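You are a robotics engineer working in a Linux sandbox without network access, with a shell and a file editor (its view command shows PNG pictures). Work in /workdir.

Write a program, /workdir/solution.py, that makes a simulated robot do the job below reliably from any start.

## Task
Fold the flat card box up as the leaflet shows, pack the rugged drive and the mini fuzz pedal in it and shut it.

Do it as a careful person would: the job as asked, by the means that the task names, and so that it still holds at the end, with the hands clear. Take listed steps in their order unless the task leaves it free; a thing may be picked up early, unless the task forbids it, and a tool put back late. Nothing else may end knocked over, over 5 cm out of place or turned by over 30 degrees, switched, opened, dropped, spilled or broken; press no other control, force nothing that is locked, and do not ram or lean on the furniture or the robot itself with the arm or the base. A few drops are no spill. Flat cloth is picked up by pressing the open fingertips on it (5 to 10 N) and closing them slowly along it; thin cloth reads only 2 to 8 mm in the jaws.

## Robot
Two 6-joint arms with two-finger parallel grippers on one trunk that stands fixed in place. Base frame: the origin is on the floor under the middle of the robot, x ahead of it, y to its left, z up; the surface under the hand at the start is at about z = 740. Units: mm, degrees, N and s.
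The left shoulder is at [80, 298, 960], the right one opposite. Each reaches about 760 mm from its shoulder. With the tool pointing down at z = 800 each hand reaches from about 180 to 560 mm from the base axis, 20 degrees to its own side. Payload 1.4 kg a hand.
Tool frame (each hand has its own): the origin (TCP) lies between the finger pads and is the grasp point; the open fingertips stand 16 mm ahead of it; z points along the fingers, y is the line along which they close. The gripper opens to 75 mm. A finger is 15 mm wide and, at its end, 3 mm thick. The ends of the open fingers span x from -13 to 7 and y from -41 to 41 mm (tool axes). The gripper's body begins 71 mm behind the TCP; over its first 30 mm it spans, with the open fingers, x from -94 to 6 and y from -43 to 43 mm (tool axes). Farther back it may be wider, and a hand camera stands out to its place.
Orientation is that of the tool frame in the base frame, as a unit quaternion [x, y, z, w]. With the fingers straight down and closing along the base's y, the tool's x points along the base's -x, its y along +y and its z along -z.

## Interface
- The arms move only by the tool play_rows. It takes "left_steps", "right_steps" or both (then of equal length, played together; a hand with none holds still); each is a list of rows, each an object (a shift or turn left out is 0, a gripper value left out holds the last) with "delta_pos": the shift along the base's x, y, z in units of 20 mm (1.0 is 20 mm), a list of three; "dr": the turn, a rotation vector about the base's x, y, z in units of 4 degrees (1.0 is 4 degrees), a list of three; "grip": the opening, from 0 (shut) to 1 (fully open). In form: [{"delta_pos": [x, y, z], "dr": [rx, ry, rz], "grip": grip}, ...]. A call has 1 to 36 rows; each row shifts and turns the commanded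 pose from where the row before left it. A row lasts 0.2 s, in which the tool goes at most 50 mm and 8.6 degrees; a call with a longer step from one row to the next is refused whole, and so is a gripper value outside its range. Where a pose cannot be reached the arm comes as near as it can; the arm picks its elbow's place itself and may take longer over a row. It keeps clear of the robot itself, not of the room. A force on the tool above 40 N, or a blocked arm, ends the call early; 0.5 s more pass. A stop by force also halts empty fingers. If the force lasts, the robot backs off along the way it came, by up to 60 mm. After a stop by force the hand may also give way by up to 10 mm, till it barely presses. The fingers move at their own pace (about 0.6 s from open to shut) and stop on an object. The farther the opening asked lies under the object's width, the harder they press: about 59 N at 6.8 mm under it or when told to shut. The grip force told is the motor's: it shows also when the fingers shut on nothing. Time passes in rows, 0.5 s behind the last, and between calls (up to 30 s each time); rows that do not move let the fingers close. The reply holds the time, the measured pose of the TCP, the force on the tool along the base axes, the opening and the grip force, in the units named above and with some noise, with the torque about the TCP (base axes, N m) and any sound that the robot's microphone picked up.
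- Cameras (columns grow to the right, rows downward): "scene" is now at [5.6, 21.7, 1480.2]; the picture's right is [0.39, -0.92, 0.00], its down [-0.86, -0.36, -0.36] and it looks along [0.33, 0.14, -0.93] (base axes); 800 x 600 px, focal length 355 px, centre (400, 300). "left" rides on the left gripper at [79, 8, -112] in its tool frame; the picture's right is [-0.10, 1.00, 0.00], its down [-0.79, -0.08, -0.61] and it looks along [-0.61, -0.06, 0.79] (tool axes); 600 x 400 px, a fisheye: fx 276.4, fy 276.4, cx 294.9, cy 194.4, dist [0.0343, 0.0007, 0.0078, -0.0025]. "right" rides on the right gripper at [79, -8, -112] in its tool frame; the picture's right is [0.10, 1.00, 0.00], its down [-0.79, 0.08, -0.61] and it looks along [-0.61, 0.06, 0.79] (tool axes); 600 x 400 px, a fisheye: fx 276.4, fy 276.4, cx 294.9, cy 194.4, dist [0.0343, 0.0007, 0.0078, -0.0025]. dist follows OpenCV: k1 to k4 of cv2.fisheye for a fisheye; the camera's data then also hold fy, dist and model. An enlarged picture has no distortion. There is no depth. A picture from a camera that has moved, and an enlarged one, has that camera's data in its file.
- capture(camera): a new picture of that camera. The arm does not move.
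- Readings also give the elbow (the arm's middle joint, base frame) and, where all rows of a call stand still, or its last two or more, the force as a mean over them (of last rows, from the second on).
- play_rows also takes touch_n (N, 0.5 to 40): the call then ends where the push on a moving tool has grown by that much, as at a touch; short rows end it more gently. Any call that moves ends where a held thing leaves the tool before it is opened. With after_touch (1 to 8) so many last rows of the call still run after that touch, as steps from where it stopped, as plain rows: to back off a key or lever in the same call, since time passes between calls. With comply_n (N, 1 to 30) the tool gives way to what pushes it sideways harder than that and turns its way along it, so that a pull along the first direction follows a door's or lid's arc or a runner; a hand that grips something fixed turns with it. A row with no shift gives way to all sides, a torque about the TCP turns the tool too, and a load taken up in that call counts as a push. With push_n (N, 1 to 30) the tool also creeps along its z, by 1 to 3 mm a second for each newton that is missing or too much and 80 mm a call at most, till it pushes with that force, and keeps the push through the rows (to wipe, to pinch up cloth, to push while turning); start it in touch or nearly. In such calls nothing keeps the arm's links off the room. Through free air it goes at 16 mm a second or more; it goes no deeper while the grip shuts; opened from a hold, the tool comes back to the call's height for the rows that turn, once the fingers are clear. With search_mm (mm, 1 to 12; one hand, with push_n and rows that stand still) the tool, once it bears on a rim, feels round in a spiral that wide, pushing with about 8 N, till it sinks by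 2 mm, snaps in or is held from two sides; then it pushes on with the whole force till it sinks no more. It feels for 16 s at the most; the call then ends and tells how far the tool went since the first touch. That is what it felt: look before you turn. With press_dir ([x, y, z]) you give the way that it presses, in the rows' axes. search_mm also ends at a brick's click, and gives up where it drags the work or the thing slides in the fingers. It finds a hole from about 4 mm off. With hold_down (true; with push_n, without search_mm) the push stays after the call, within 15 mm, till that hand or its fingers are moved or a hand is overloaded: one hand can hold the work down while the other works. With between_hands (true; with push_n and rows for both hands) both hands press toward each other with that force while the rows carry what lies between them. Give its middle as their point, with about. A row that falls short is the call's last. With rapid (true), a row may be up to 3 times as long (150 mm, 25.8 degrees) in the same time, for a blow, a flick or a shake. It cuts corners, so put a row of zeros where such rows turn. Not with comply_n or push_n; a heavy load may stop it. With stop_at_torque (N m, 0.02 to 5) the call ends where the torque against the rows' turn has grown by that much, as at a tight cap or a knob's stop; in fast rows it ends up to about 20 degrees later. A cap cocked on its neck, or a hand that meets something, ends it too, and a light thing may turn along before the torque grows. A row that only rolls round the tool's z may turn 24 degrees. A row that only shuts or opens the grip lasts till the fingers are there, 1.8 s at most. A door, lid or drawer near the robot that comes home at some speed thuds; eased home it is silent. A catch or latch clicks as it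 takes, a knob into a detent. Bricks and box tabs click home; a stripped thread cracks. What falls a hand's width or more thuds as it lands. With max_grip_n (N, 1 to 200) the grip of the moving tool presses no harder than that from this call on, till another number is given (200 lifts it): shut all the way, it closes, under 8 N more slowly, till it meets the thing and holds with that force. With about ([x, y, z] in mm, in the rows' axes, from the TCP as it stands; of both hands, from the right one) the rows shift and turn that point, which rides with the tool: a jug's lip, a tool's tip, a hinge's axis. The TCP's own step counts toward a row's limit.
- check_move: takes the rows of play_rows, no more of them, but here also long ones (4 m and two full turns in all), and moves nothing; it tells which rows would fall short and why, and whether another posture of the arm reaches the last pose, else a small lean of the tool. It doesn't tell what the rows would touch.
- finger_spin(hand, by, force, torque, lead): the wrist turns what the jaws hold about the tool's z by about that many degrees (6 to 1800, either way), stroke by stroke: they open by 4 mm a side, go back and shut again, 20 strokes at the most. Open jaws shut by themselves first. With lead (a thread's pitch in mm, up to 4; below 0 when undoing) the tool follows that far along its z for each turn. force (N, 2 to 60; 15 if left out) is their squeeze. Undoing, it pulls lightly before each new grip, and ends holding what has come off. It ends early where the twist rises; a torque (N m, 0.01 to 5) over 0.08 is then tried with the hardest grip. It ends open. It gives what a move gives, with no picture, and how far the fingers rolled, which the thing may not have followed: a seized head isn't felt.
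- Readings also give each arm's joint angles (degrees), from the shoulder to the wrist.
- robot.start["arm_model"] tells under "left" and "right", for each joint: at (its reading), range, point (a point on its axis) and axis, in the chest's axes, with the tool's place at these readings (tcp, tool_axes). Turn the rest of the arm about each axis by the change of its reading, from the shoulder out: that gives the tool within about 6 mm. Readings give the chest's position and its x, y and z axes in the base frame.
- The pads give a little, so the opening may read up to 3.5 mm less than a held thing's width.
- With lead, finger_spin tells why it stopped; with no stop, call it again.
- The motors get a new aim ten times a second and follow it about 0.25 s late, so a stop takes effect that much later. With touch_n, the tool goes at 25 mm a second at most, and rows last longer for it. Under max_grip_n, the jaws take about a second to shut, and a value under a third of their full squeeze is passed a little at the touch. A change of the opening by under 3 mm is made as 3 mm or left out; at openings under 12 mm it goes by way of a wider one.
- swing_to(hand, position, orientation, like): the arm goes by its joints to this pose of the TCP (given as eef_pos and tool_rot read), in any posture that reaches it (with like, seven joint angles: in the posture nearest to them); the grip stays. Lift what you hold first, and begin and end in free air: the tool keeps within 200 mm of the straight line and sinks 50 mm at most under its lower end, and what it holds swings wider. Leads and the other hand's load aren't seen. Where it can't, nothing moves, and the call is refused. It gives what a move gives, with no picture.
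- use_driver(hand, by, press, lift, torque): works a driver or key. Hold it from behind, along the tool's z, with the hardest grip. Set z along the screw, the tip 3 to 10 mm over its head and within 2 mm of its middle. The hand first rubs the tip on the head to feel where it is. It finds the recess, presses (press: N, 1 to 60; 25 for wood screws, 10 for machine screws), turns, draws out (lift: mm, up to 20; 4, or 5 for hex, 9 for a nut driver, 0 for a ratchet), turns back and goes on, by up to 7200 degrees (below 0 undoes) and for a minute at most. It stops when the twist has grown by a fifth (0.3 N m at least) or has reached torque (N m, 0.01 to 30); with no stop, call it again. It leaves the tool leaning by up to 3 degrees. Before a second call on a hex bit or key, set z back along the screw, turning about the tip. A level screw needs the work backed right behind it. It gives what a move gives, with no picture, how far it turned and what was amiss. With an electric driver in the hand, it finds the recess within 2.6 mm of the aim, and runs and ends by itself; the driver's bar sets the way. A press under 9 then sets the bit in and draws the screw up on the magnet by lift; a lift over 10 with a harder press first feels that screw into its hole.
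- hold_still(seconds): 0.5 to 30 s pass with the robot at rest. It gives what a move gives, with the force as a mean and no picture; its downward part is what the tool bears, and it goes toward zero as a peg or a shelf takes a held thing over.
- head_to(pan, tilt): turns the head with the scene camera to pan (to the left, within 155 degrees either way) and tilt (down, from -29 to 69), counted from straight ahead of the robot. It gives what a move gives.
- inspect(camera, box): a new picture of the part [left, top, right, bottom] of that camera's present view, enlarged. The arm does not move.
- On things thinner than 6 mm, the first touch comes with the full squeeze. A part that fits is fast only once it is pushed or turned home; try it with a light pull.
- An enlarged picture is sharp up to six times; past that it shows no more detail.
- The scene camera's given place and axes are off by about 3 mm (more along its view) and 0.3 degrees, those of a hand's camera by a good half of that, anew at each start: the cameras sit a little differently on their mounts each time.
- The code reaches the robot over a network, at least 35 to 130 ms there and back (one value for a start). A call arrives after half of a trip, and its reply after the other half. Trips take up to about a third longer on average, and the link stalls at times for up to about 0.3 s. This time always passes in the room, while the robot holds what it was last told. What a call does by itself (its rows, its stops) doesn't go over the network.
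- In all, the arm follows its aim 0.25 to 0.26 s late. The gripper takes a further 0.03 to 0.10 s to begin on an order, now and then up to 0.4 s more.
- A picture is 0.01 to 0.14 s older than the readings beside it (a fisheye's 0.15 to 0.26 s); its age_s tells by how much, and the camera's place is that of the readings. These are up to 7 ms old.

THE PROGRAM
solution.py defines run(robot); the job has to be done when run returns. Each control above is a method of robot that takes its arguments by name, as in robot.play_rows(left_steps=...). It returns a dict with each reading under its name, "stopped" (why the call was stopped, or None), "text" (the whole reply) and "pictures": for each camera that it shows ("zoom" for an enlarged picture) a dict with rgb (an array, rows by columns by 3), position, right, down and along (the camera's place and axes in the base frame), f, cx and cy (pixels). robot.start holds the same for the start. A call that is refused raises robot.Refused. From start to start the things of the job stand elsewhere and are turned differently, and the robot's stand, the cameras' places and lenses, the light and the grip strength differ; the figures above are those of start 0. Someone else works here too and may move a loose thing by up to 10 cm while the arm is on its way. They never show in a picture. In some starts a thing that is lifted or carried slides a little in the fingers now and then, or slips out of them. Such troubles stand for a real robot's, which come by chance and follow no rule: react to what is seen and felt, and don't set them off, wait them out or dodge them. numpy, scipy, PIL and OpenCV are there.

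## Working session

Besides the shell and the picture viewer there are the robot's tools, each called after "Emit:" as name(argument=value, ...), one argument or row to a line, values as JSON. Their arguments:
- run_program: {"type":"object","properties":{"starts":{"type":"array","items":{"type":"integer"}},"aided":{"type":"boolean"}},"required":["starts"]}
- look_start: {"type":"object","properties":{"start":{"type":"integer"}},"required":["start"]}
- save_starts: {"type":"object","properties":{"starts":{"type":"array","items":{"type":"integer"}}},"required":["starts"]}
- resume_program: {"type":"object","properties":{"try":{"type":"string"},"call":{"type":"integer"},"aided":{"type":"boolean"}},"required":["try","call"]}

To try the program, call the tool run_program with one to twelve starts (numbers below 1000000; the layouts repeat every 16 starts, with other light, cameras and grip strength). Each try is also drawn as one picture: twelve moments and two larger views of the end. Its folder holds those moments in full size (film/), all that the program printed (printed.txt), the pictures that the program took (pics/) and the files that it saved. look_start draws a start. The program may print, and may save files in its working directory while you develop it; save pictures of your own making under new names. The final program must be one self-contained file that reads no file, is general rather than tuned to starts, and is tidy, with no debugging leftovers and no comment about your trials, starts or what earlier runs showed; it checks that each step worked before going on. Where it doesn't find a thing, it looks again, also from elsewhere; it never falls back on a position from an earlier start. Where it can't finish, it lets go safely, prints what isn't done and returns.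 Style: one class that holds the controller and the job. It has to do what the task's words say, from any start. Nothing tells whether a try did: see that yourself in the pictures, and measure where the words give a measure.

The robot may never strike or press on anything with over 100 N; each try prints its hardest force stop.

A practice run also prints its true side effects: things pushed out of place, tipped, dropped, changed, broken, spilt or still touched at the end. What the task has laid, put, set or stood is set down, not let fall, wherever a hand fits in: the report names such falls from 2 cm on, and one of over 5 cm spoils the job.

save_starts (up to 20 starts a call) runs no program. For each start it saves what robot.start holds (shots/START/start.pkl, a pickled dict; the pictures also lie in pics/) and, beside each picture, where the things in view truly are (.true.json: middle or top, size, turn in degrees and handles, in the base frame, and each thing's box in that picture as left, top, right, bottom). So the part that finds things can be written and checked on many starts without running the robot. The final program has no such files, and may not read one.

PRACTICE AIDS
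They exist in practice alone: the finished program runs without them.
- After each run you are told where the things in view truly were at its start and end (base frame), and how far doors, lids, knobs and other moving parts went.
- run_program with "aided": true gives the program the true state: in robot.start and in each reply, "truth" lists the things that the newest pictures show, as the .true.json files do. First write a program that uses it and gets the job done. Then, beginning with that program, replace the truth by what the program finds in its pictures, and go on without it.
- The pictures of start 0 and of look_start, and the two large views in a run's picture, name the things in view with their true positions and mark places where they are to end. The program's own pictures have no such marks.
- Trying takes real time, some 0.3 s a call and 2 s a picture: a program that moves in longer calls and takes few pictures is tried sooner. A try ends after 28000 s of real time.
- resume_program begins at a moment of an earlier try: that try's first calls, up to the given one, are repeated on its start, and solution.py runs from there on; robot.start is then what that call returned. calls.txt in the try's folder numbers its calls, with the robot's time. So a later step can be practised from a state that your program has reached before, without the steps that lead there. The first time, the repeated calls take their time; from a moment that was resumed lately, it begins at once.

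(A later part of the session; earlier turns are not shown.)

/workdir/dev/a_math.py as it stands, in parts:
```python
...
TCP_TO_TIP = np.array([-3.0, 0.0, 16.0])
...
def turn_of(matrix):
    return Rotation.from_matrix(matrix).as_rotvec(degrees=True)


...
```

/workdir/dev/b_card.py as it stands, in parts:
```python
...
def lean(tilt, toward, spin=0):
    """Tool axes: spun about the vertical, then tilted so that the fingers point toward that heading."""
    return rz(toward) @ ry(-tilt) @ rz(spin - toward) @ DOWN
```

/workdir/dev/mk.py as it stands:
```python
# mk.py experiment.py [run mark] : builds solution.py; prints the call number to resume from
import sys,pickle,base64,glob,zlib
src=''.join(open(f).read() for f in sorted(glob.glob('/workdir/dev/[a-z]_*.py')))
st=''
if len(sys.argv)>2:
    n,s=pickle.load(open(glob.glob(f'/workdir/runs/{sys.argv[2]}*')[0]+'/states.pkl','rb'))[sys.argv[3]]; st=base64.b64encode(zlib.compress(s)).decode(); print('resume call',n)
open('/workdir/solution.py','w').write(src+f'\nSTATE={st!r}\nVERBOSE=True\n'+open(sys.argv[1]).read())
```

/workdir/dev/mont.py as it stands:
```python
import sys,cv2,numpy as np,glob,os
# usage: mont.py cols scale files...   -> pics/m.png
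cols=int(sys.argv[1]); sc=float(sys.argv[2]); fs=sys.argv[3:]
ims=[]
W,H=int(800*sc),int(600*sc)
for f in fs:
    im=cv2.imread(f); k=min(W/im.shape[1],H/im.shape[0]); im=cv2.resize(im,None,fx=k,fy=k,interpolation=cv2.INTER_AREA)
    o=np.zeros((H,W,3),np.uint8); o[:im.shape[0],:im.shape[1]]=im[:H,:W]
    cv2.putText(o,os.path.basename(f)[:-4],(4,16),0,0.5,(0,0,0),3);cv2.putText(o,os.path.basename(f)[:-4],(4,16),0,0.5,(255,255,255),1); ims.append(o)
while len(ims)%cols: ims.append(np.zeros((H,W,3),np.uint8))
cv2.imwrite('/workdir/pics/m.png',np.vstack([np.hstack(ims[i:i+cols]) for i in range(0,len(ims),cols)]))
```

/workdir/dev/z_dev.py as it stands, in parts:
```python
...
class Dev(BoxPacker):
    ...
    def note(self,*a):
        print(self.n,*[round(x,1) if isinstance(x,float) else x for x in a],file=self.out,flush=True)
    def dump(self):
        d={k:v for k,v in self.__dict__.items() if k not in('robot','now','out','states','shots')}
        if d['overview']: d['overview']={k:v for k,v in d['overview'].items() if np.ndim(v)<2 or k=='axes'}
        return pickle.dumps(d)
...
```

View /workdir/pics/m.png

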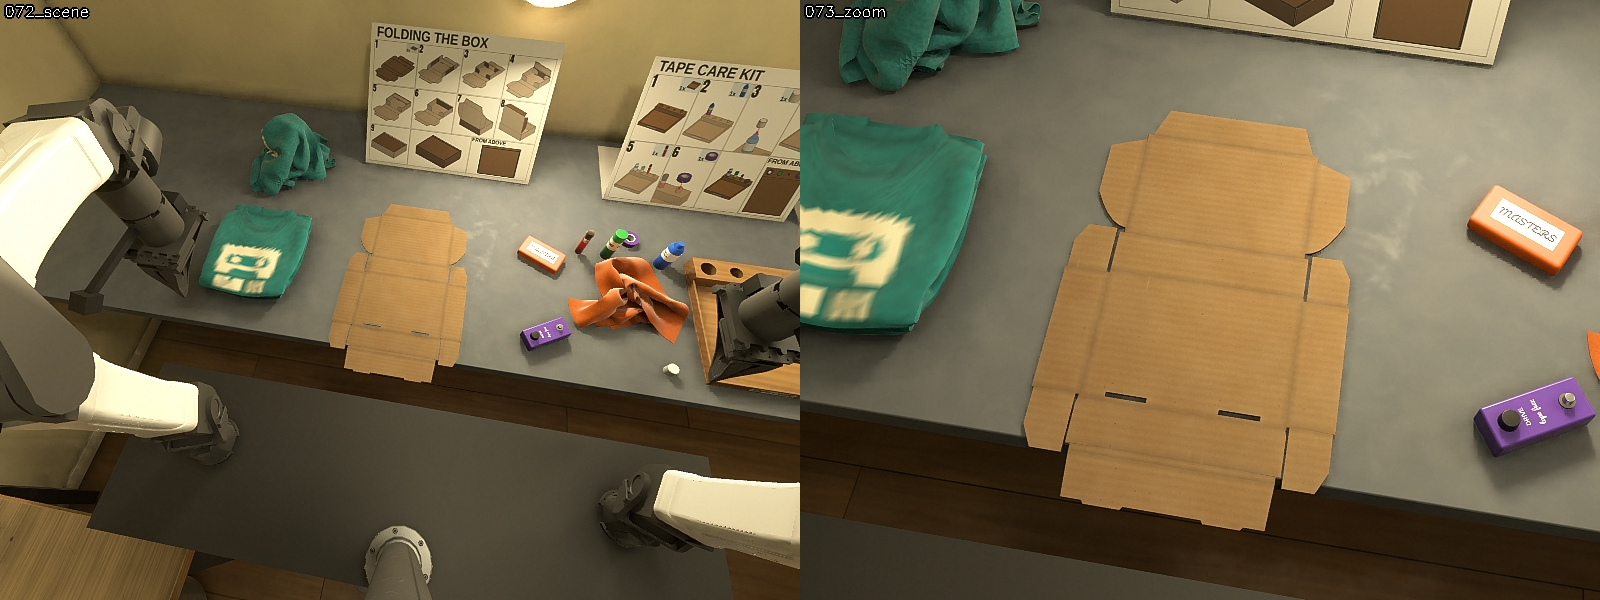

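```bash
cd /workdir && python3 dev/mont.py 3 0.66 runs/002_start0/pics/00[5-9]_zoom.png runs/002_start0/pics/010_zoom.png; cat dev/e5.py; echo ------; cat dev/e6.py; echo ------; cat dev/e7.py; echo -----; tail -40 runs/016_start2/solution.py
```

```text
def experiment(d):
    B=rz(d.box[2])
    d.move(left=dict(at=d.on_box(0,110,60),push=0*UP),right=dict(push=-18*UP))
    for tilt in (42,):
        A=B@lean(tilt,-90,0); gap=70; off=-A[:,1]*gap/2
        def P(y,z): return d.on_box(0,y,z)+off
        def fin(): d.note('finger',d.in_box(d.tip('left')[0]+d.tip('left')[1][:,1]*gap/2))
        d.go('left',P(143,30),A,gap,60)
        d.go('left',P(143,8),A,speed=40)
        d.move(20,left=dict(at=P(143,0),push=-5*UP))
        d.move(15,left=[dict(at=P(135,0)),dict(push=B@[0,-10,-4])]); fin()
        def arc(a,r,f): return dict(at=P(91.4+r*cosd(a),1+r*sind(a)),push=B@[0,-f*cosd(a),-f*sind(a)],seconds=.6)
        d.move(15,left=[arc(0,43.6,10),arc(5,43.6,10)])
        for a in (10,15,20,27,35,45):
            d.move(15,left=[arc(a,43.6,10 if a<30 else 6)]); fin(); d.snap(a,at=(0,100,0),span=200)
        d.move(left=dict(at=P(150,20),push=0*UP)); d.snap('released',at=(0,100,0),span=200)
------
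def experiment(d):
    global VERBOSE
    B=rz(d.box[2]); VERBOSE=False
    def ang(n='left side'):
        d.look(d.on_box(0,120,0),200); return d.seen.get('flat card box '+n,{}).get('now',-99)
    first=True
    for tilt,f,roll in [(6,9,1),(6,9,1),(6,12,1),(6,9,0),(6,7,1)]:
        gap=55
        def W(y,z,a=0,**k):
            A=B@lean(tilt-a*roll,-90,0); return dict(at=d.on_box(0,y,z)-A[:,1]*gap/2,axes=A,**k)
        def fin(): return d.in_box(d.tip('left')[0]+d.tip('left')[1][:,1]*gap/2)[1:]
        def F(): return np.array(d.now['left_ft_force'])@B
        d.go('left',**W(143,30),gap=gap,speed=150 if first else 60,by_joints=first); first=False
        d.go('left',**W(140,7),speed=40)
        d.move(20,left=W(139,-1,push=-3*UP)); p0=fin()
        d.move(30,left=W(130,-1,push=B@[0,-f,-3],seconds=1.2)); d.note(tilt,f,roll,p0,fin(),F(),ang())
        r=fin()[0]-91.4
        def arc(a):
            t=min(.3*a,4)
            return W(91.4+r*cosd(a),43*sind(a)-1,a,push=B@[0,-f*cosd(a)-t*sind(a),-f*sind(a)+t*cosd(a)])
        for a in (4,8,14,20,26,32):
            d.move(6,8,left=arc(a)); b=ang(); d.note('   ',a,fin(),F(),b)
            if a>4 and -1<b<2: break
        d.move(left=dict(push=.01*UP)); d.go('left',**W(145,30))
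        a=ang(); d.note('rest',a)
        if a>4: break
------
def experiment(d):
    global VERBOSE
    d.box=np.array([432-2.4,99-5.1,6.0])
    B=rz(d.box[2]); VERBOSE=False
    def ang(n='left side'):
        d.look(d.on_box(0,60,0),300); d.call('capture',camera='right') if 'flat card box left side' not in d.seen else 0; return d.tell()
    d.go('left',d.on_box(0,110,80),B@lean(20,-90,0))
    A=B@lean(30,70,70)
    d.go('right',d.on_box(0,-30,50),A,60,150,by_joints=True)
    d.go('right',d.on_box(0,-30,10),A)
    d.move(right=dict(at=d.on_box(0,-30,4),push=-20*UP))
    A=B@lean(35,-90,0)
    d.go('left',d.on_box(0,130,60),A,0); d.go('left',d.on_box(0,115,30),A,0)
    d.mark('ready')
    def W(a,f,r=31):
        return dict(at=d.on_box(0,91.4+r*cosd(a)+3*sind(a),1.5+r*sind(a)-3*cosd(a)),axes=A,push=B@[0,-f*sind(a),f*cosd(a)])
    def fin(): return d.in_box(d.tip('left')[0]),np.array(d.now['left_ft_force'])@B
    for a in (90,110,130,150,165,180):
        d.move(20,left=W(a,min(9,(a-75)/6))); d.note(a,*fin(),ang())
    for hold in (0,0,10,30):
        if hold: d.call('hold_still',seconds=hold); d.note(ang())
        d.move(40,left=[W(a,max(0,min(9,(a-100)/8))) for a in (160,140,120,100,80,60)]); d.note('rest',hold,*fin(),ang())
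        if hold==30: break
        d.move(20,left=[W(a,max(.1,min(9,(a-85)/7))) for a in (90,110,130,150,165,180)]); d.note(*fin(),ang())
-----
    def snap(self,label='',at=(0,0,20),span=330,cam=None,box=None):
        if cam and box: self.call('inspect',camera=cam,box=box)
        elif cam: self.call('capture',camera=cam)
        else: self.look(self.on_box(*at),span)
        self.note('SNAP',label,self.tell())

def run(robot):
    d=Dev(robot)
    try: experiment(d)
    except Exception: d.note(traceback.format_exc()); print('EXC')
    d.mark('end')

STATE='eJy9vHkgVF/4P26nskW7EklJElJZ4txUhLJTWUKMnZGdbCFbI8VQomjfhEIpy5kWabGFIlsYS/Y1lMp3cAcpzbw/n9/vc/84zb3nnOe8zvM8r/Oc51xdf4aYOgOaycsHL4RjtMKYOpnjcTR4HL2ptT1+4hmDHcbCBY9b5uBq7+gpamyGdcKI2rvauVibOjmZeuJxrMZOGDOsg7OLk6uZCz4aj2OcbInHMTuYTzWJxqvSnMLvoT2GD8Fr4YVUaVXpT+GtFuAYzV08HTETXegspPBhoVO19DjaXXg1NTWVcdI1WajSuOCPhe1ZIbaNdKU7IBgL0vXRHZm43ZZ6BsGTqq1YrBZNjGLFNj2GKn0w3mpp2J79n5WrMg9/7oUftccvcNA8gtlnBl/ddLsAjdTDlDt+ZELRUw/80hp7wX5O2XGLMitoXSwdmXvtApB6jIvG3lKH1yVvlyX+7IUT4wST5udkbWnlgv/LiKQbrt/nYrXsrzPZ95U2+nqcG+KVJUi7Ul2BsFxoeQU3z6l/zkSINJNn7PSnRzjKYZExk864Vg/UzE7ceMg/F35SqjBeI9IDYx9vD0078R50SF2VarB4DY7Q3eoTXfEC8uhLp63dkg9S3jh/3ChBnokrjhnriHGwdrCcMLQVoxUTjsnZzNTO1IlkEyuhPSw06IUPJiGx4rfaMfNQDZl86IpjcHR1tkL7/1UjJAusoJnnmpwv/3/tJ0mY6OeKo3cnOdc8IzNNSRCb6tEH5/kXzH0+HyKyPMJdQ0Wa/rr5+gOar5du+mxsh8jCh/JnJT7DKaQM5k6mlpSguod/LFnZ3wGk2z97l4t1A4yr2NLwS90Aq8o7dCO2G8jmFR5+rdUHttSwN3f49gNKUIOaIjAvozpAzz3OA8r3eoCCmKXIpa09QMducFhQvhf0OUqnqhO6QVRQsGpEWA+YgspojnU95jIfVlZV1klSKfgz0NB48RssMxytBaJbPihEukWDwrxhIqfxBSASYdqTbouB3V8XE6NjE2Bog5pOorgFMIoVNTfbdARqPLtnPbLSECa4ayjfjDIGBPaBL9antcBa340MIWU6wO1RTzBv2B64A5V7samwk0viI4h5t7Fc/MAFmBCxXj8eOQccoby9t7I14NTVUsk39ADHFgmY8wR4ApmkXCHR1n1w1a4N3w7cVAEXZJKqFTdrwoWr7mxK5dSFd7XFthLstKbxRqFyRZbt3rJZ4TP4uM038/UTU/gixdlEgjEaiiStcBsK0IFc5T6j572V4F6ro4bfRrbDA6mEVrpGR/BBAG/HImALXC55vPPoPwi+hHg0h6buAxtQPcSjeEtRubujc5tftvuA4NMCGlkaCmAgFcqEEjnA9XUZ3xxlC/KC6pxcjARq5Eu3edN9vMAKZVqFrwzL7YA4yz1HAz9LQbX+eK1YyV95nah+yXog4yXL1Q8eHrG2DAJR6RYbi0zWwWtpS6sdSoSB6PLDMfsUFwK6KHlaRg5xqJZ2qajjLICbjuPe7gmVhlj21iO5d4VgOGq3Zah+RVE9NKB4I1G5Y1FRcTLNPkDs+vV2rpt9ecyNesgmNi6IRK7KuMjZKt9frvcr1WAlXBe34Qrjk01giXUcKA7kgvqoP5DttgLV722BKT3cQPHSoHKDLymo8g64gYwwufB3h1vzYkOEsQdUmUGN0yJzvEZP3lO6tCYHh/I8ER+J1voeJqiJ+pk06g8iqN1yUP3KoHpYiOJNR+U+0xMp3KxnCLjGXqYEmPTJc7HEXZA6fjMPM351XXp5R95KNbfS1c965ZNR/+VF/YzsD4Wo3RhQ/dKgejiP4u38PiWXlz+okOuWP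bBiXhDnLb8EsJo+2CabVy3vFXGttP0+E8hBeXEe9d8a1M+2o/6gitqNrN9uVA9fmKbw2qJyV+5YRfBtswcZu0duf2leAI61vgP5i3/Kr0P5tgDlhSvqv2Q/24z6w3rUbmT9WqB6aDaZwpuMyl3Oq1utzGMDvAfsggsSuvNcUR6noHxrR3khg/rvcdTPWFB/0EDtxo3q1xfVgwGK1weVK3X8LPHHFey8C+Bvi5S5iar4A8s6ECnAHvt+SSCEq2Vy6M6mAJ3vW1dHHwkGydxyLFsNLkE/d3v72LWBsMLZ4dWDLcogyEqTe0MiN6jjF/hSKGsNc8zFQotfGoHyb8wcDfE6IL4r8mRstT64hcrtC8xcL/WyFngxMp3HXU4BZZcNlwrWx4LlJSmZvh6B8L38B/VmYT9w3WXUnUnGAT7G2BRjWVVBc4L0rqRt2lCsOV5/7IY5EPNaUokxNwJ0xJcHeWsw8CmK1w2VW32GEOybSgRe9uY64S/DQYzo4Kke2ijYejllf2uOBLwr0ha/6PheaLzcKPeloBOU/8Cx67W0LfzioRnu8Vgdbgv02r6yVwdoJOysrhr+Ka+N6oGM1weV66jMtcz5mT8It+V3vON8CH5937q3yU8U5MbjxqzGlsGUJzWrO4YF4RDngvjkxI3Qd0Pc/Sf7DoBix2/2iTtUAU5CZuerjvXwHqrfZageYlG8ZLmvdhx1Mh4MABhmE63tSzfCS61tVY1pwqBXVPqIUrco2M2XXG6esQHQN6V4Oj5VgWdTAq6bDw3Ir9BjZrr2U2LabmWofmtRPQyieC1QudViYlysnT7AP8PD8WfA17zb/CZrJPTXAgZ62ZQB042gIYSZZ6V2rjwXt2ld+IV1ALlbWML8RAm8RP3hBmq3NFS/z1E9JKJ4Cajch2pRIm0uzoBBrG1oJ7Yg74PHis7MimH5IH1tesYrP/MOjfAvr2D4Ja8Tt/ZCdx8tEEH9LA/1B7Ld7qP67UT1cBfF24DKlbhl6rPyria46HXyueDhdQC/OtQz0rdd/s7AGomW/SN5TTmmDaf5euSbUf9tQf1MFvWHUdRu8qh+aVA9tKJ4E1C5p9JkTCQGbQFDwljDGtYVgCWF42GlxWieS/s+xEeLBWSjvNiK+u8P1M+8UX+gRe2GhE7pNwLVw3UUL1luSP5TyVC8HdB8bC+q6MMD4FARS6tRh3wpyjdRlBeSqP8Won6WhvoDN2o3C1S/KageFqF4dVC5Siy0Xl6DGFApmTikKdMgn4DymAblG5kXYaj/rkL9bDfqD+ao3QZQ/bqheshB8X5B5TpWX361Pt+OvKvCmDpjzKd2VaFW/GGuOCaMkxPWyXm+jRbH1CbOo1/hbX7AeAE8lL1P823NM5jR+tahPqUcrFQQ3akd+wOWrM284UJTA9sq7GIP3OUmjO6n8bdz4iEctfioJmHOR4gKE3Qa/VEBXbgi3cf8B4F7t5hXfN9nGFVvbKL/gYOg1ihx+27XFRDYbF3RmXMG7F0S/fXI9/h511YyLkLQryWf5fpg5IUcS7PhWrChTS4k074UBq+uxZtxdMCwnME1HUz0BJbvBSsGYB18EHMopohnKUG12YY3bfNqgnLmh+KkFZkgp8hqY3FlP/RYGXIm8FI1yN7etmiRfhdQKeeTdBK0AIafC/mjy+/ARS1PWLNehaL76QXOEykYKXFB9WeEFxISmn8nzKB/qX/fju1IGstGJ+Z2cYQN07IsNk0fqTpxhGlh527kVZXfeME+PWT46xaHBQ2Pwd/TsDkpBZgvhZibEsyT1KEpjkfb5W3lOdqIzCFhOo94fqSv5vjKRgtDAqWkNt64gWW0Nwvu09/eYbO5Hcp6e9AfDyRCns7B7Qs/9QKg0qmPvZ0O09fIH5RNS4GNZ02Ov2iTBK/Va28HxhPh+GfncVaV9kl08yWzE/iSg47KP1znjPief349JtYGwR99djiAmXLSvbDVl67arwFA/tjr7ctqgFFR76PKj23g2vcM2femnUA5quNW6PpyWCov3vqeqQaKdo6Llp67CSLOKEhUGnWCrX0/nxwPboDz2EKVaWKcUAU+Whqaqg72PQjLIJgvy5x7DWx/vVTIvgKae7iKvds8QLGfNyNTm0VpLdRiZqpztCsE70MFajlL5+9X2/YtJfPtNdgpuULRHtAiv4y2W6gK0hC2hfbW3tVajMxtX674RD+Ldwwe9Nc+OLrnEzy//dXWizw0hNdRpxMKQD/sdn/c3m3JNd1PHCf16WXpEHAvM2j0OTMGHn8TdmkcqAXhy6QjS362Qu41K9guJXaAcql3nrtSuJApE/+LIPtGZMZPXGuDG5Qz1NYfBcgV5eOH7dcaIoQWHH3uwA7ksJmu4yPpgwh2QdHtwFb1eYw/T85NiSgUCBLUGx9Ud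EEbGQlvwmT8XIM84GRY2edImSA6KebhxneyoHaC4xl60XbouKVe2/ckEfK6kgIDiSCrb93GIjfTYaGcca1uyX0oTfNi45dWdShyo6NgxwUibGmqi714gDJBriJiAX70bshxVkOL6k4LZF/NqkXJkREUCdKV25nK4dIKMUCBaHT8EzhfmTVQ3tkEsBeMLigUfgbl+5oEtuR3gqy9i5d0LPUEBcTzhxMPNUCeda4Hr3OXA6ZzJZx6xe3UEMRJsOHUZlrqCdJYZxLNmxwHthBu3vF7MkSxn7Rl8DuGV41Ql2GTuS22EmxaMeojt25+gvBeLudYiX0D3RSy6zV+0CHtB8TlEVoaQkDdVd8Vj9iRue3V7nWy0yynIVxcb0YH12WA5LpS8TuQkWBvFcdxpXgEPrI2ykr1m+lnO/4teitnFWjsHbffHvgC6px/u9bYoxBI968dO1fWDmwfPnU/kU8E7vdCC1ZGLaGCICVXT/w437cM6TrmFKL5EkFURkW9V7PqI0LD62l3wz3IbfX3eieBJhKpEsQQVbyNOoLMR4w/nv+bIHkhjbaVt7SRdxKxB9jY+RGVttf5HFQQpOe1ynhedxZs+h70HIi1Q2xoJRb4EGF4koYfB4kgBgZsIe0B6fClYpAxw8JU+PqD/aWag7og10LOozmGCIOHtXMwapQJIv9OX5Xe1xmpjksy6NGzQwTXPF/z9g2OIkFuuaRKd4fdgpUxxgeVw76AoopVfrI+zcDyWRXvYHo3+Dya9gKj8B6sWcrEv9myFGpKydx7m1QJv3+12b/1ehM4FSuS+XVzGzUE6TDI2lXB0ks1Qbb2Gn7riauCe1KIqmbgK8V+olWYxAaaUrj3seq5k/SfwK0TnMZi3fOPZyvKlJHvfR0E6uvb8ir/AG4vaz9tW85BGK8NSGyvp0fmtrfrkjnFo/sDhvWEFvDAL3DD7oMSarghuM03KL8vehDSPxrmCUqciSCSyZdlfa/RIGuFUiIiEr8C76fEH5+kq4HaaFe4jLcHpIviesrgPAxuxl8nbOngpIIgXTcNojWJO5DL93SMc1ulkPPrI7LWax9FCEJrcRnP2Ag1vfTnMl31EObxhON5vQv+G0HmP21F7/9NkJE2Ns2iy9rIg/0XeLST+JGrSjitZIQyQYSwAS0qb7Jg+e2Novs3tMOwh7315eFEaKm6gz2QRJAdtjGlAnHpsCr/+gqPIymw1/A5ov9QEG5lbc7Wu0qEchlXOZ/tpUwQz1MZXQWPXZBAujWiH4IsEf+K11tt0sIpEuRO/xgm5HQ9EL3XkdeIyweBmgrLsXGdIOx+hGIEcxc4MpaSUkDIh309LNvqW2rhW5Zfq6o4HoJd51Sa1nP1AqO6mCJBhSJqCMItbJ1bqdpHNUEKXjRURX2ugfiTRvt+cVGOPK7pLRcvXkwGad3e394rl4HIgIK8PtP5idVpQZd+ibcdPJbUPPva/heweA/YYr1pCJaW90+cGOdE5rZ3z5e7moDvgd0KNdHKJ6ugL/Nbyd7yTsj+Se5efFkDlOLV/hSkv3S6n4NF+pkjG1tJoTlt18pRWgS/KPs8rawLDIocDgvL7oeZPuLNHbYNIOWCyqooFmoIsm2z8uLcB3LI+qoHKfe2KSCy7e4nliodRpAb7+/z7UeQ7f5vl0ELQ4TOKsk75PyWeZzz/58IcvxliPqJj9rIFsfqOKGt6xCnzqikXGHKBJF2PMTdPZgFowrCb6oJt8NmNz/Dd0FEqNAg3PSzqheMm4Y8XJaWDg/tETHG3EmBwYePpI4eFQJ6e3flv08gwq9ixT8WKFMmiBXx2bitqhvyye78nbdYK4SDAZYtIVCOIF/NMXqi71rAzYilXLk3iwAnDe8NE5lWsHvU2JRXuQl4YazVnxt+gcz+Zod948vhYTqVQ3cO1gHZuHS/FhMiEP/RPNhf3kwNQTpDvuwblqScS5AvXUbi+LDQR+jTUzGUxkaZIGs5BRm++LyE2T6KUcydlSAYQ7wduXZ+gtxuFng+tO09MODdmVhHoEOumcXXb/KlJehohZ1gK+RA5ra3i84RqXnwDbLpl/GPmRST0rFsa2zgACxd6L3LwrAbfjLQehpTzT3dT/74bQ63rgEgyQzXH2n/Dp7ssNN+41UM3e+WlG00HoEH7HVc7q8vBl+tLnr0GyymgiCCt0W2YIb2IsELMJ97oTSiJxzH8rXVCDm7/tedU6/WI68Wl16WgwaISZtHbnCz+n8jyLzv+8j//psg+Ff2YkXj2siVoQXdNsz8SGTiAc6NMpQJYj5+rkK9Pgv+MGthoicl6SPxwnyaJIJ0Jnb77iZFkPiKwfTA1HQYqsSRoGeeAscXda78+H0z/LVaOq6LlKSXK3plZFNBkEjsw7vmje7I+nPnVqUFYxB+1uuL+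Xwp5yAXmXZ9VhVpBxUB+04D1SZ4Mi7QcuBjEVDi2VSn7l0JTf01WnWi2mDE9qKe5i1NsLzPqivu1WfAubT0MZavEuQcPdQYvJuqHMQttbwgxYl6gvjGmK5+JfMMeCSfWS7VSJkg7gf3SD2OaYBnWPMuXNeoAceVBsd2Fs6fu5h1S27Ax5dBhL5Mf+dpJuQm/+2vLytpCL2lblc2Fi9E5rbfGNPBTbCnI9wevagI5MvA6orL2clffkJajWXfK1lG4bu6K65IwUzk+fEa/+hxawOg4d5qoExDhMOmql/s9tWC9lSleP01I2CdHKLXdGwADJxsuvySm5oc5EVeb1mx3U4kOJRWq8BBGllo6Z159IgB4jGuKxEjuwc5runPQryuhRw1pN16SGgvdQSh9sU4hSQd7+Di9bFbG6nnissK1+VDtKN3NvQdpUwQ9vM9r+V8s+B6xQ/GaaQtlnSG/Z7Xp0k5iMg3DdvqXtCgHKJgczgdZglzXLFflAJ9jNiYHH/RwZZHPQxlpC3WOca1B0yp2GIJH+z6fLDUFSlcJitAtwyLfBc3PVvlQjmC2PJH2Hj+7AEhWG1RnSsFgAVLJ0CLzQfcEjw/6FhLwNuWry1m5o3wREky5H7cDoeP6m7hMrwP3Xfqf2CV7AB3Xg7Xpys2UUOQUZ0HI8s1KOcS5CuuW12Vq6wQ0myOql+dPUyx36s9g8lRN0ohP+09YYXUNKBz6JzG5y/z93NMPMV/UuoR2BnIJZ93qBsU3trjtfRMF9wt7GNvzzGzVSJfV+I2jGzCDMDhjAcrWJ0+wVZxtkX7lndAA1m356/bH8KBIzHI/TMz/RgWZ+01fdQOcm9/uyN+ox1gS9d8zFleDsoei58uK86GdIbfad5cqgVsjkbryzFLqSBIW1R5Bn6NGNJnxdF3Dy+NlCyorK74YYgkacREV4QIIHzMOTFdrYeRbsk8GYVIak+xCPlyZ8vO1VDcav2bILaSzCMR1tqIpFxrsqzrWkRmrd2nB5upIAg35lvvQBaUslTwZyNtsTjLIqzWnyJCncJPx8dJWywu4yrXrrZ0KPBiv4/4shS4z9RnbSqjDnwreaVjD2mLxSOyncuNigiyRXDz2YqlbkgD3fY4g5UGiPgu3rSTb05TJEjblaNpZbqNEJMEDKv73oAVTHGOqas6wHjfzaPj/V/Ap1Inz3U/6oGZwEe77w6fwKiOg6Hw2gqYoK4bSCfXCQ41HbVyaammhiD3jTq7TVdTf4p1kD+5fFkmFuz+yPLObgflyHO7P67LRv051DbKf/vwTh0Qrl8uXWk4fwQJ4N7mcuQEAXpp1mzOd6ZD1o35WTwTaoC/cB8QxZI/j3kJ51tlzc4MQCauF2fS2bvAlwVrNjjsoCGoxRYktB/4DK2zyxi/v59J0olSDr6ddE+A3s/Ohwe1voGApYkxzXt+QMVVhj7123vgyd1rfrLp/IA43GiBWTE5B8FY8VN4G7K8XEvp3Zu9yLeMR+yLtu5DHtQwOsopaSK1Nwcb0q33I23RlbHSF/UQK6lLgm8WVv9v34b4Xmu+u6ucSpooPtc2eVWtjbxPHbyQs3M1Yfm1C9c5hSjTxGTf18iRkiyAjHm2HRVrh9kvTm9N9SHC1uwVZXakjRYP60bXPmw6eGVcF/D0Uwo4lRnMW2emDf3HhBqYY4lQfm/OYxUqzrLSBO0875ECffzqMvrv3BqEeNXU0yyNlDdayZFScqPybTCt49nhsW2VQN8lNSc5pQl0Wn9Te/ezBeyqvrEYY1IFWmUlV1m/I4IvlZEWiVzGQOCx3/6hnZ1gRPFQ94Nyqt6GWNZz3nALpn6jFfVdec39vlKwdrS1UDSJ8mGvpd65hWme5XD5Z2uBU+s/whJ5gdUnPOan5a1CieqT1k6A4TPT7T6jMfC9HbO0KpIOoT1G82gg4E+afKXhWL/V9Tss2We5c925KiAYEHQxr7kfuj5tWdPiSQScwtpLELUl0/2OjRjWfW4fhhV9Rx8HhwyAMjXR7IKvLyHhiViAwu46SFfJlPNrZys8dGsxl3g/NxVxRIlH2kwwXAZhrVoQYiOujNzWLn+UelwbSdMt8kasdyOvDJCVI0vVkcFbepkPTmv8n74NOff6zOLzjdrIuIzKmWvpvARH205VDnHKBHEIObHXh5gFNmcgp0/saIelFrzVx1yJ0EEOJy9GIshiWz62gLp0oGdltG7Br/ugYHDJJeEvGuDSE8sERxwRXuMQj8rQpUyQJzTK/Ufy3JHv6YxD57NFCXxJtyzpjlMmSEprpWKz0mdgBvIINzNagKCIVHb4mUYQVpFCXNPQCo4N9G364dcCmTBJnQPFr8FV6Z8HntI0gJwbafvqFpSDh/tzlQ2ZOqghSNT1O9/CGCg7Ovl6xbnIdYwnF/YNB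ZdssKC8QZNjijHyOvoJnjYaftMo0QDP1ZUEyr6Zn5DLxSyeXYkvBhnHfNQrhGkRrqAXvjuNGJHm3OcabufZkLntfzrxVprrjEHB/QaRbCchzN6TXctUNwa70goKbpEyHsNMFddTmjNx5Mx7+8dJhE+wUU5kMThSCbXkBUpDi2rhxgcKwW1S/SDBbLwGH9cEV++Eyc8qqMlE9gcH/xRqBMiX5oxo6V5VxA6bgIg5qyNedaojKT2qSDxLZYXWO02kmt/Caj+n5P/p25DNtCIhulXaCH1g9W7jFzyEQPFEWb2tlAmi0qGjcJaQBUTuPdNllWyHzWLFjLs8ifD7ePXtSySCfIFHMMwZ6cBgYd648sh9gLjKGskp7wc9b2rfyp4lwm+fEPsCLcoE+VCXcrhY3A2JcsgfvKuoSZAUfb/Y6RblTMQFj3i91CqDq/cWPoxg7wC87Fdzrwo1gAh2ez96+S4Qec2wN9QhGjz3C1yzeXE9CH8tcD6pvhKkvdi8+unZJiC1zfFVDnVvQxYtzltwS76baoLUJugTRmuygfgDtpMMZSMU+616usLR9spt8A5J/VUb8xGO06oTR+r65+23NjjX555rPQzf9n3U8MUAYJdhP32cyILk8NSLHWD+8ywLv+4H55JBWsLqcy9VjhyvBBEHjVyyPgbBo5ce+GpEN0G68Bd9S4ZnCLLLbKPGs6/jUJdmyeZm0k7/Il67b2zLK9gwohZ26rIt5Gq3U7MMH4K5wUyHdwVQ8z5dSPTh7vuCiog390GhDkNFxHHR0YUH7HQRgtgWt83fBJF3HEtAkdQhRNXI9rnDnRf/bYv1v3wb4u6mltyRpo3c5Vz1zVV+DUFJ8a3CcRHKBDFTHKgvqckCqx+wM+Rsa4dZxafWrSQRRDM6E6dEIsg9AWaNQw3pIEaKUelR3X0g9gDLxmKrC+xLNId7I4lQTmG3B402ZYIMb9zUatPihvAn/2o+0CdDiOzQDK/Jofw2xCW+xPZxYBtUjhh4/9g7GywPVMkVdWgBfFtZRztjWwBNWY6ZT8E70BflWW8c3QqE9zOee1f6AN7aWFIkw9oLLnknjrmnUvU2xMwylrXPYX6HnXslyxvl95dXgLdsbHyaZZQjz9vkG6fpG5+C/U4fGrYcfAe7ZXdJZNyeP1WXK9lkPlTfAdu1X3mv9BoGfL9osZne34BrlzajDd3MoS35qtSCxPhLA/By/TfBGME6ELlV/KGXUwWUSjVbvFs+CyYd9BNreD+TqpdtLGjPPDMIdxu1fme5OwbumD9r7dv8AvDbaUT0eXZD3gqDyHjSJuEiYPDid6eGIGIJQQT6kv2IlyjfhQukVFzkg5u4SrUSIpqyXNSSXhURPWM48qLCEMGkXY5iD5H8P30bErM9wNPyCokgSeA6ex4v4bAyrkRZnjJBxq4EHNKUeALefTNbWkDKQYQrudK3niBCGY5bT6VIqfqYEcfhtqJ0IL3XjldPKBW8fzqWL39SBWp63NuzAE+EBzctev1RnTJBqs2UMzmPeSCXex8sqL0BCEkn6K+zxVKOINoaz1acruiAG7H2fLTnbsGLmmzXokwaAY2AdFchfznwzI+S6LdpB64/d5+52NUAXtSKfmraVAeDt+gl+B0jAg/P3QvH66l6G2LftUGg6xL1W6zDa37WnFXJA2o/ok5p9VPeYhXLD6ZLxD6C66vEr9o5lcMgD/U4A+n5CVLbPmp6m5gJG1V5m1/kfwMG40yL69h/AjGi4yKiwEwkIF8S9fpMFxIG4aKBt3iGoTsA0utu2trXCLl+iksJatSCAhntUH/bGYIc7eDXNexthVXXb/7ya2oDIk/eEV+tvAcV07SaCzdVwUITgqJO2XsofHPkZIYcNWdZFusWX+G2PoicktXpbfiqhOQe8yny49dBHDc+EOa9JI2YFv1Sb1liiBw6HUGn6aH5f/o25Or1UY4lT7SRYr0TC3T51xJuYFzoBLZT8RdZvpLZ2vVZYItGstfOre3wmFjnQ6IvEUr/4PGeeBuSmB4bOX4jHQzi5Bz7vVOAVNHrVRoHeeCNKA66ZFKS3rnUPrDoIGWCSGIfGX0w90TKL/qpMbGvQ8IyjeMTlSnnIBK848nXDJth85oUo6VXvkDu5dEvGuBd8Bh7UFwks4mUA9W83VbSALZsPM+z/A0R5PIuiNnF0wBX8a3w8JOuBHRrx3bsXEHV25CkepMn6g7Un2U1i+3s2aH1BsotVeLq0aPc75R0j6HE5o9wbxR3w1XJJvhZ16s5gW1+Yl29aX1e/WkRWFVn+P0aKzOCXx5YxrWWEZFYm7eFe4gZmds+OixRIl+fhpDwskxPe1kpFPZIZHUX7Yd7qlpyvCS7wSqW4CMlXTPEepLPuTHodDX0fKHq3VDTDOOS3Jb3X6iFt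vvXeDvkfgcV6tZ8JQtbYESr34m4DdTkIJwjTW95MhSR5K/ZT9J0lBGdOt9ljAEayF16WbbXN1SR8IVKKjVC2sg94VdN91j3/be3IRS3Wv8myNu6N2z617WRSzcSD/gQeAjs73RPY6ggSNnwfq+iG1lAYwd2R7t4O/zywck/xJsIT3itj+gjEWR4T0XyUGI62BOaa/a2/D5g9pH9teG+CvjxbPDngWgifGL40cRKg4rD3kL6xZIZHghua9vyFAVNwuZPF/ivm1OOIMSsYax4VS80eBNNQ9fpBS7GSG533vAEjhTsHr2bkA5PtbX56ls2gdLBfiDO2QGsc4Scle+lgtBfyFr7LR1gv3l+m+4Bqt6GmDbuVqR9T30ECUVGGJG8O4Bdwt6Y9zvlHCTbbskQprQYrjDn5a9PfQ1vfFjY/Npw/giSIZVZcUkwB0CrLt/HO7rBBm+Oewd4hwEz802ed6ozp1HkKy+q+JFI2yA8XfGprcGsGETwiD8/cKIatj467mRTdB9i1/EU4c/NRBAR3tr22r4eGLs2iPsj3yVgwlO0zaG+HpZEn7BxyawE91eXJpce/gSl2R0cI7WoiSA5J38Un/begzgd6wPcd5UQI/uU5OVJ2khf+Z4rDrTSCDaBXcQw5giiYv1q7TVVtf92ikWJKBQIwn3UqNjznTayCb8lEfNkDQGMO2OfKFImCBu/Itum/U+AgexBrw0i7VCifN9Alj8RRvTqMQxW9gKVvtuqLhsyAM+6tJDu8BSgd9TylrCAJni7ae1Q1AUiXCB3gUabir/pJd6/EeWLc0Mu37rsdFFCGTngwlS5+zzltyFi+TKc483FIGQHF1wjUQm2bpMtiCjuAmqc96/uNOsGrkwRd41vVMG4S7vCFhx+DF22Xs5W46oA+1eWqxQLdYJavW2OYkgNNQRhcLzwXaiP+hxkrzdcp2x4HojyipjyGlI+HsaFDbjuZMDDQcUBDE13PUwU4zXWw88fQcrCo/yF1DNgLacaRsePEWFYUS3n+2IENLyQO6W69M+/yIp5ciJ+9G4fXFjkcjT43EfomfRtSCx2CAaJyGuVHa4DGoUsZTk6M8SSGxB4tJ+zBTZKbQ2/UjAEwC6GnZayg8D1fvxNvzfD8HnL6g9BZV/ATTf3uJ1HyTkIxhW3yNkM44AxdraytviXyefi+5TSO35KkGvSJXEsWDeMk5s1xn3yiwgsjlhnaxdrrMM/xBUVkq4D4lPfKNi2AZm833V+Eta/vyAw0XvHrlytWP5X4FqUDO3BoF5IBjXZm8Ec6/6voZ/8CBmqqeyEvMtsDg6eeQFj95y2axurg1NDm9phHSz/0Xvz8Pm66JA6IFDzzdcmJwNwBRLeXtnXNdWb1gKvhLhPfQIAR2fmQbrzpCHfeZLunAhTd4ymliSV45XAxcQ8t9cZ0jgGUw+M89+GneH2u8qYyHWvwA6Zr9+OVHVCvYoloWyhdeD+SMJtPEkHQ6tcg+1I0/ll0PA6iwSs+aHY9TPfv8gv9t5SfIc0vZfJV6IxKFBXHP0xrMc/ZsmoVbiwN8sLwVesp1PPPoRIamuMSmauQs1jgbUzn/yfRaSfTlgHF7zSNCvoXbCOs24ZrR0cME6zHjAcMzWznd3eztp8drWFnens/gsmPq7B52xtjpn1kH3y4eTIfBjT2dLZJmsmhphTMSXHfeJTDjMPF0662VzpHFNP/yaefarqL/JRUb8P4IqjdcCryuAYXZxcXSa/AYFjI83Phc/M1Mmcb8IAk98PcTC1x+Dn1uCYSKx0ccLgjfBCSohXw6RAJeQIDfojRGjyBwbH4GzthbayILcySUJ/oB+jwODoPU3d8UoEHdT9GFys7VzwqiTcFlisizHJZsZeUzJC+MgDSE11dcWxOrlaWmLM+cydrN0wE5BtYuhJMn5/bHOe9GxSgg8yJYFgQoYTYjUlyiaO3EaVPI3D5B8SKFKbePqJW4spGDYJpDtVGptL5I4z8NLI8Jb8pjg+a4dJe07D/Hv1lJ9OijxBhjCjW6m5eM38f8eLwiTr0xXHYW/tYM1n4erlxeeIMTe1mxn/j5oZTbmUopo6gpBHTpo78l4yqEPkH4j/bxDU/CloKlSIrCnuCd6SLOaCMbXjc9lCWvGdXGaA/rV2BqyXIyrPf1pNjnPB2pAt7kDW1/bf9aVHmAcsJ1lmKRksl5kdxpS0dpCs5uJihyFZ0HEG698qZ6A6iaF6dZ/2FpO5ULfT/I5QCRH/3QP1KOk15DYZKqOZqbm55ww69H4GkCeqF8JJMXLnvrmA7MgqO052BpU5uqNoaAIZEJO5q7MLadmdRkR+MAPpBDoKwcmEDClpqjuO2QzrRNKt8wQ9Jtu6nUXbWk3PXWOq7VQ1qkGCx/TshGZV+79Gq12nR8qaXS2FV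jsgc4RjSAvn5MJEmtqUDNwiUmQ3ngvPC5VLsJiWIDYbXhpa7Zj2N3gU0Pv5k/VEmFONIQUVa4yz8cQngkiBvCzSUOjr80gSy6wwpuZ8vzvoLJb9rXbGLCdZyGjIjAg1Qb1g2lPkUcQzP3Ro0DZUekoYampXHLuZEymYkVjvhLWzm/IYNCDZ1Ew6zuwo5I4uAYQQ8loQchj1mVlRCJBRTf8QQeGRoxCKj6oodJaMdPXv6/icLcC0fv/dbNbaS56C9fRQ5IjKbGXqYG6HmXCwyabOZMewnOsCpjhGe9LO1xlP8lRXJwfSv6RtnPWkZyrBvCzNzlO8WUqgN2WJV6NSyvS2gOTXjtZuWJcp6W7k8a2T5gKhd8CS1OWPdsMtcLZydZlyt8meqBpn5E78v29302N8Lq7HZnncrGez/Iy8RDqendfPpMn2m/7xP/ez5X8xy+9xet4Ws0IQmRM2/nNUZdM9ue5OGcGmF+0wrXlAtsW0qmz6p4VOW7dhrtBB+lnatRki9/iL3ln/CKl1pNY2DAykop7c71QVOoA/QtY5utH4c8kNILtngAkZ1VSnqVUpaBR96kUW9duKHIauIog32bpkok7Zh1wd8IVcjYbyWUvu6Skj/n3JDdQgT8WKLGH2knuKvNL6k3H+tqYGHyajN/lbdWAfGV4ouVqKDO+3JTf/+cSa+4K0YGFIOcVk31DyyORd6DQwVxzPXzxseis/7Yf/bDXji+S4gNgS5rpNx2SbqeBGnqktzZxWpvO4LNlT4R+rxozL+pAVZOs/d2zqXXbF3H3xRDxyN7WbtXWdv8msvRbZE3TnznC2Ho6TgerMRTyPHv6xes7owTmJPPbf9eBPjR6W/T7JienxTeQG01qYr8GMDpxL58XxP5+cC3mx0/3Dwaif3BwLTgVCspHJmef8jX4P/9P7Nz1kDqL/L8IgeZbTec7/IgzOiSWT9J127e0Mf0abmRY2OxlQdfqTA4PBH1aVZphlVVkGytSVIwv1I8/OYO40bQDDbKsiDFRbddYpxvT85m8yM8ET5I2x8B9Y/jrB6XnBP8Pp9ARPkCPOur9PkNzlnxP82xpsZ20+dbwyPcd/tpqZZoAHCuSPlfqPnV5AFtrC3mROU9N5bP6PHca0SqZjufVcAP9BJWv+ZtDf97+TSqHQbkYtbuj6Qtj5h6H0GKYXbhcUMmH73FbzaORfa9u0RtznlfofWLB4jvmtzWe08Je6WQ5BNsPRP0b/nxPbn7y5M0T+51Na/Tfj/bZFmZzdv5vNWsHIeTvNv0x8kg+t5KTSxNQtdEno2Cv+bmJyl/+ujz8Xgn83m9FHIHrUQD5s/Ls+AskrGB+V+qBqXQwkh3P0/Ox/pI+FE8c4fMec0C8KkzP1QIa5mfp0ejedVIYiU0JmZ+rTapj+oUVu9d8z9TD0kNfVlTQEhhScJ8wTO5EF4SeKKxNF0kRxa6K4OVHcnyiSJ4onE0XW/KeQDyfq8yeKlxPFl4mibaL4NVH8nCjgRJE3UVROFB8nitGJYmSiEJjIxNZNFCsnihUTxZaJQoRUuLqK/j8r69k9'
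VERBOSE=True
def experiment(d):
    global VERBOSE
    B=rz(d.box[2]); VERBOSE=False
    def ang(n='left side'):
        d.look(d.on_box(0,120,0),200); return d.seen.get('flat card box '+n,{}).get('now',-99)
    first=True
    for tilt,f,roll in [(6,9,1),(6,9,1),(6,12,1),(6,9,0),(6,7,1)]:
        gap=55
        def W(y,z,a=0,**k):
            A=B@lean(tilt-a*roll,-90,0); return dict(at=d.on_box(0,y,z)-A[:,1]*gap/2,axes=A,**k)
        def fin(): return d.in_box(d.tip('left')[0]+d.tip('left')[1][:,1]*gap/2)[1:]
        def F(): return np.array(d.now['left_ft_force'])@B
        d.go('left',**W(143,30),gap=gap,speed=150 if first else 60,by_joints=first); first=False
        d.go('left',**W(140,7),speed=40)
        d.move(20,left=W(139,-1,push=-3*UP)); p0=fin()
        d.move(30,left=W(130,-1,push=B@[0,-f,-3],seconds=1.2)); d.note(tilt,f,roll,p0,fin(),F(),ang())
        r=fin()[0]-91.4
        def arc(a):
            t=min(.3*a,4)
            return W(91.4+r*cosd(a),43*sind(a)-1,a,push=B@[0,-f*cosd(a)-t*sind(a),-f*sind(a)+t*cosd(a)])
        for a in (4,8,14,20,26,32):
            d.move(6,8,left=arc(a)); b=ang(); d.note('   ',a,fin(),F(),b)
            if a>4 and -1<b<2: break
        d.move(left=dict(push=.01*UP)); d.go('left',**W(145,30))
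        a=ang(); d.note('rest',a)
        if a>4: break
```

View /workdir/pics/m.png

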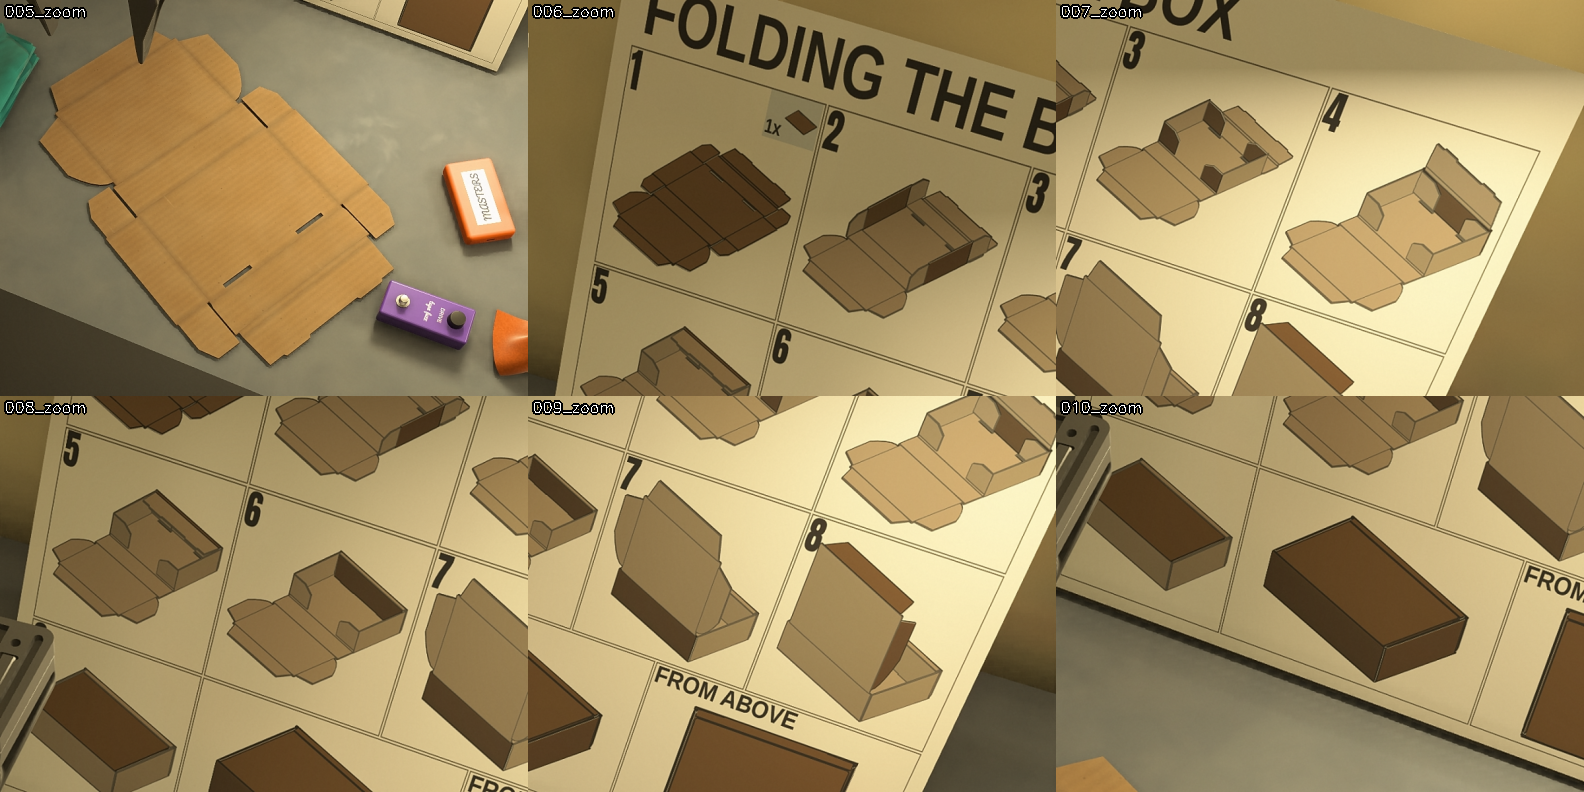

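```bash
cd /workdir && cat > dev/e9.py <<'E'
def experiment(d):
    import re
    out=[]
    def rows(hand,poses):
        tcp,ax=d.aim[hand]; R=[]
        for at,A in poses:
            t=at-A@TCP_TO_TIP; R.append(dict(delta_pos=((t-tcp)/20).tolist(),dr=(turn_of(A@ax.T)/4).tolist())); tcp,ax=t,A
        return R
    first=True
    for y in (85,180,230):
      for tilt,toward,spin in [(0,0,0),(15,0,0),(30,0,0),(45,0,0),(0,0,-90),(30,0,-90),(45,0,-90),(0,0,85),(30,0,80),(35,-90,0),(30,-30,-30)]:
        A=lean(tilt,toward,spin)
        poses=[(np.array([400.,y,900]),lean(0,0,spin))]+[(np.array([x,y,750.]),A) for x in np.arange(400,150,-8)]
        r=d.robot.check_move(left_steps=rows('left',poses))
        if first: d.note(r['text'],list(r.keys())); first=False
        out.append((y,tilt,toward,spin,poses,r['text']))
    pickle.dump(out,open('chk.pkl','wb'))
E
python3 dev/mk.py dev/e9.py 022_start12 placed
```

```text
resume call 67
```

Emit:
resume_program(
  try="022_start12",
  call=67,
  aided=true,
)

```text
start 12: the program ran to its end; ended at 106 s after 33 calls; force stops 0; side effects: none; picture: runs/023_start12/film.png
truly, at the start (base frame, mm): flat card box middle [441.0, 22.0, 741.0], turned -90.0 degrees; rugged drive middle [571.0, -219.0, 749.0], turned 153.0 degrees; flat card box inside top [443.0, 22.0, 743.0], turned -90.0 degrees; mini fuzz pedal middle [374.0, -228.0, 756.0], turned 29.0 degrees; flat card box inner wall middle [303.0, 22.0, 741.0], turned to -0.0 degrees (shut 90.0, open 0.0); flat card box wall top middle [328.0, 22.0, 741.0], turned to -0.0 degrees (shut 90.0, open 0.0); cleaner bottle cap middle [341.0, -470.0, 748.0], turned 90.0 degrees; flat card box front wall middle [353.0, 22.0, 741.0], turned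 to -0.0 degrees (shut 90.0, open 0.0); flat card box left front ear middle [350.0, 135.0, 741.0], turned to -0.0 degrees (shut 90.0, open 0.0); flat card box right front ear middle [351.0, -91.0, 741.0], turned to -0.0 degrees (shut 90.0, open 0.0); flat card box left side middle [441.0, 135.0, 741.0], turned to 0.0 degrees (shut 90.0, open 0.0); flat card box right side middle [441.0, -91.0, 741.0], turned to 0.0 degrees (shut 90.0, open 0.0); duster middle [486.0, -394.0, 756.0], its own corners [[472.0, -278.0, 742.0], [413.0, -367.0, 741.0], [402.0, -487.0, 741.0], [553.0, -401.0, 741.0]], 29% lying open; flat card box back wall middle [529.0, 22.0, 741.0], turned to -0.0 degrees (shut 90.0, open 0.0); flat card box left back ear middle [528.0, 135.0, 741.0], turned to 0.0 degrees (shut 90.0, open 0.0); flat card box right back ear middle [529.0, -91.0, 741.0], turned to 0.0 degrees (shut 90.0, open 0.0)
truly, at the end (base frame, mm): flat card box middle [393.0, 76.0, 742.0], turned -90.0 degrees; rugged drive middle [571.0, -219.0, 749.0], turned 153.0 degrees; flat card box inside top [394.0, 76.0, 743.0], turned -90.0 degrees; mini fuzz pedal middle [374.0, -228.0, 756.0], turned 29.0 degrees; cleaner bottle cap middle [341.0, -470.0, 748.0], turned 90.0 degrees; folded teal t-shirt middle [465.0, 407.0, 771.0], turned -89.0 degrees; flat card box left front ear middle [303.0, 189.0, 742.0], turned to 0.1 degrees (shut 90.0, open 0.0); folded teal t-shirt middle [473.0, 412.0, 750.0], turned -91.0 degrees; duster middle [486.0, -394.0, 756.0], its own corners [[472.0, -278.0, 742.0], [413.0, -367.0, 741.0], [402.0, -487.0, 741.0], [553.0, -401.0, 741.0]], 29% lying open; flat card box left side middle [393.0, 189.0, 741.0], turned to -0.0 degrees (shut 90.0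, open 0.0); flat card box left back ear middle [481.0, 188.0, 742.0], turned to 0.2 degrees (shut 90.0, open 0.0); flat card box inner wall middle [255.0, 76.0, 742.0], turned to -0.0 degrees (shut 90.0, open 0.0); flat card box wall top middle [280.0, 76.0, 742.0], turned to -0.0 degrees (shut 90.0, open 0.0); flat card box front wall middle [304.0, 76.0, 742.0], turned to 0.1 degrees (shut 90.0, open 0.0); swab tube middle [600.0, -365.0, 780.0], turned -90.0 degrees; dust brush middle [600.0, -305.0, 776.0], turned -90.0 degrees
truly, parts that move: flat card box inner wall turns from 90 (shut) to 0 (open) degrees: -0 at the start, -0 to -0 on the way, -0 at the end; flat card box wall top turns from 90 (shut) to 0 (open) degrees: -0 at the start, -0 to -0 on the way, -0 at the end; flat card box front wall turns from 90 (shut) to 0 (open) degrees: -0 at the start, -0 to 0.1 on the way, 0.1 at the end; flat card box left front ear turns from 90 (shut) to 0 (open) degrees: -0 at the start, -0 to 0.1 on the way, 0.1 at the end; flat card box right front ear turns from 90 (shut) to 0 (open) degrees: -0 at the start, -0 to 0.1 on the way, 0.1 at the end; flat card box left side turns from 90 (shut) to 0 (open) degrees: 0 at the start, 0 to 0 on the way, -0 at the end; flat card box right side turns from 90 (shut) to 0 (open) degrees: 0 at the start, 0 to 0 on the way, -0 at the end; flat card box back wall turns from 90 (shut) to 0 (open) degrees: -0 at the start, -0 to -0 on the way, -0 at the end
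```

```bash
cd /workdir && d=$(ls -d runs/* | tail -1); head -c 2500 $d/log.txt
```

```text
67 left hand would fall short: row 31, 32, 33 (row 31: the arm would meet the robot's body; short by 6.0 mm and 0.0 degrees; no clear posture reaches the last pose from here) ['stopped', 'text', 'left hand would fall short', 'truth', 'pictures']
67 === MARK end t 104.8
```

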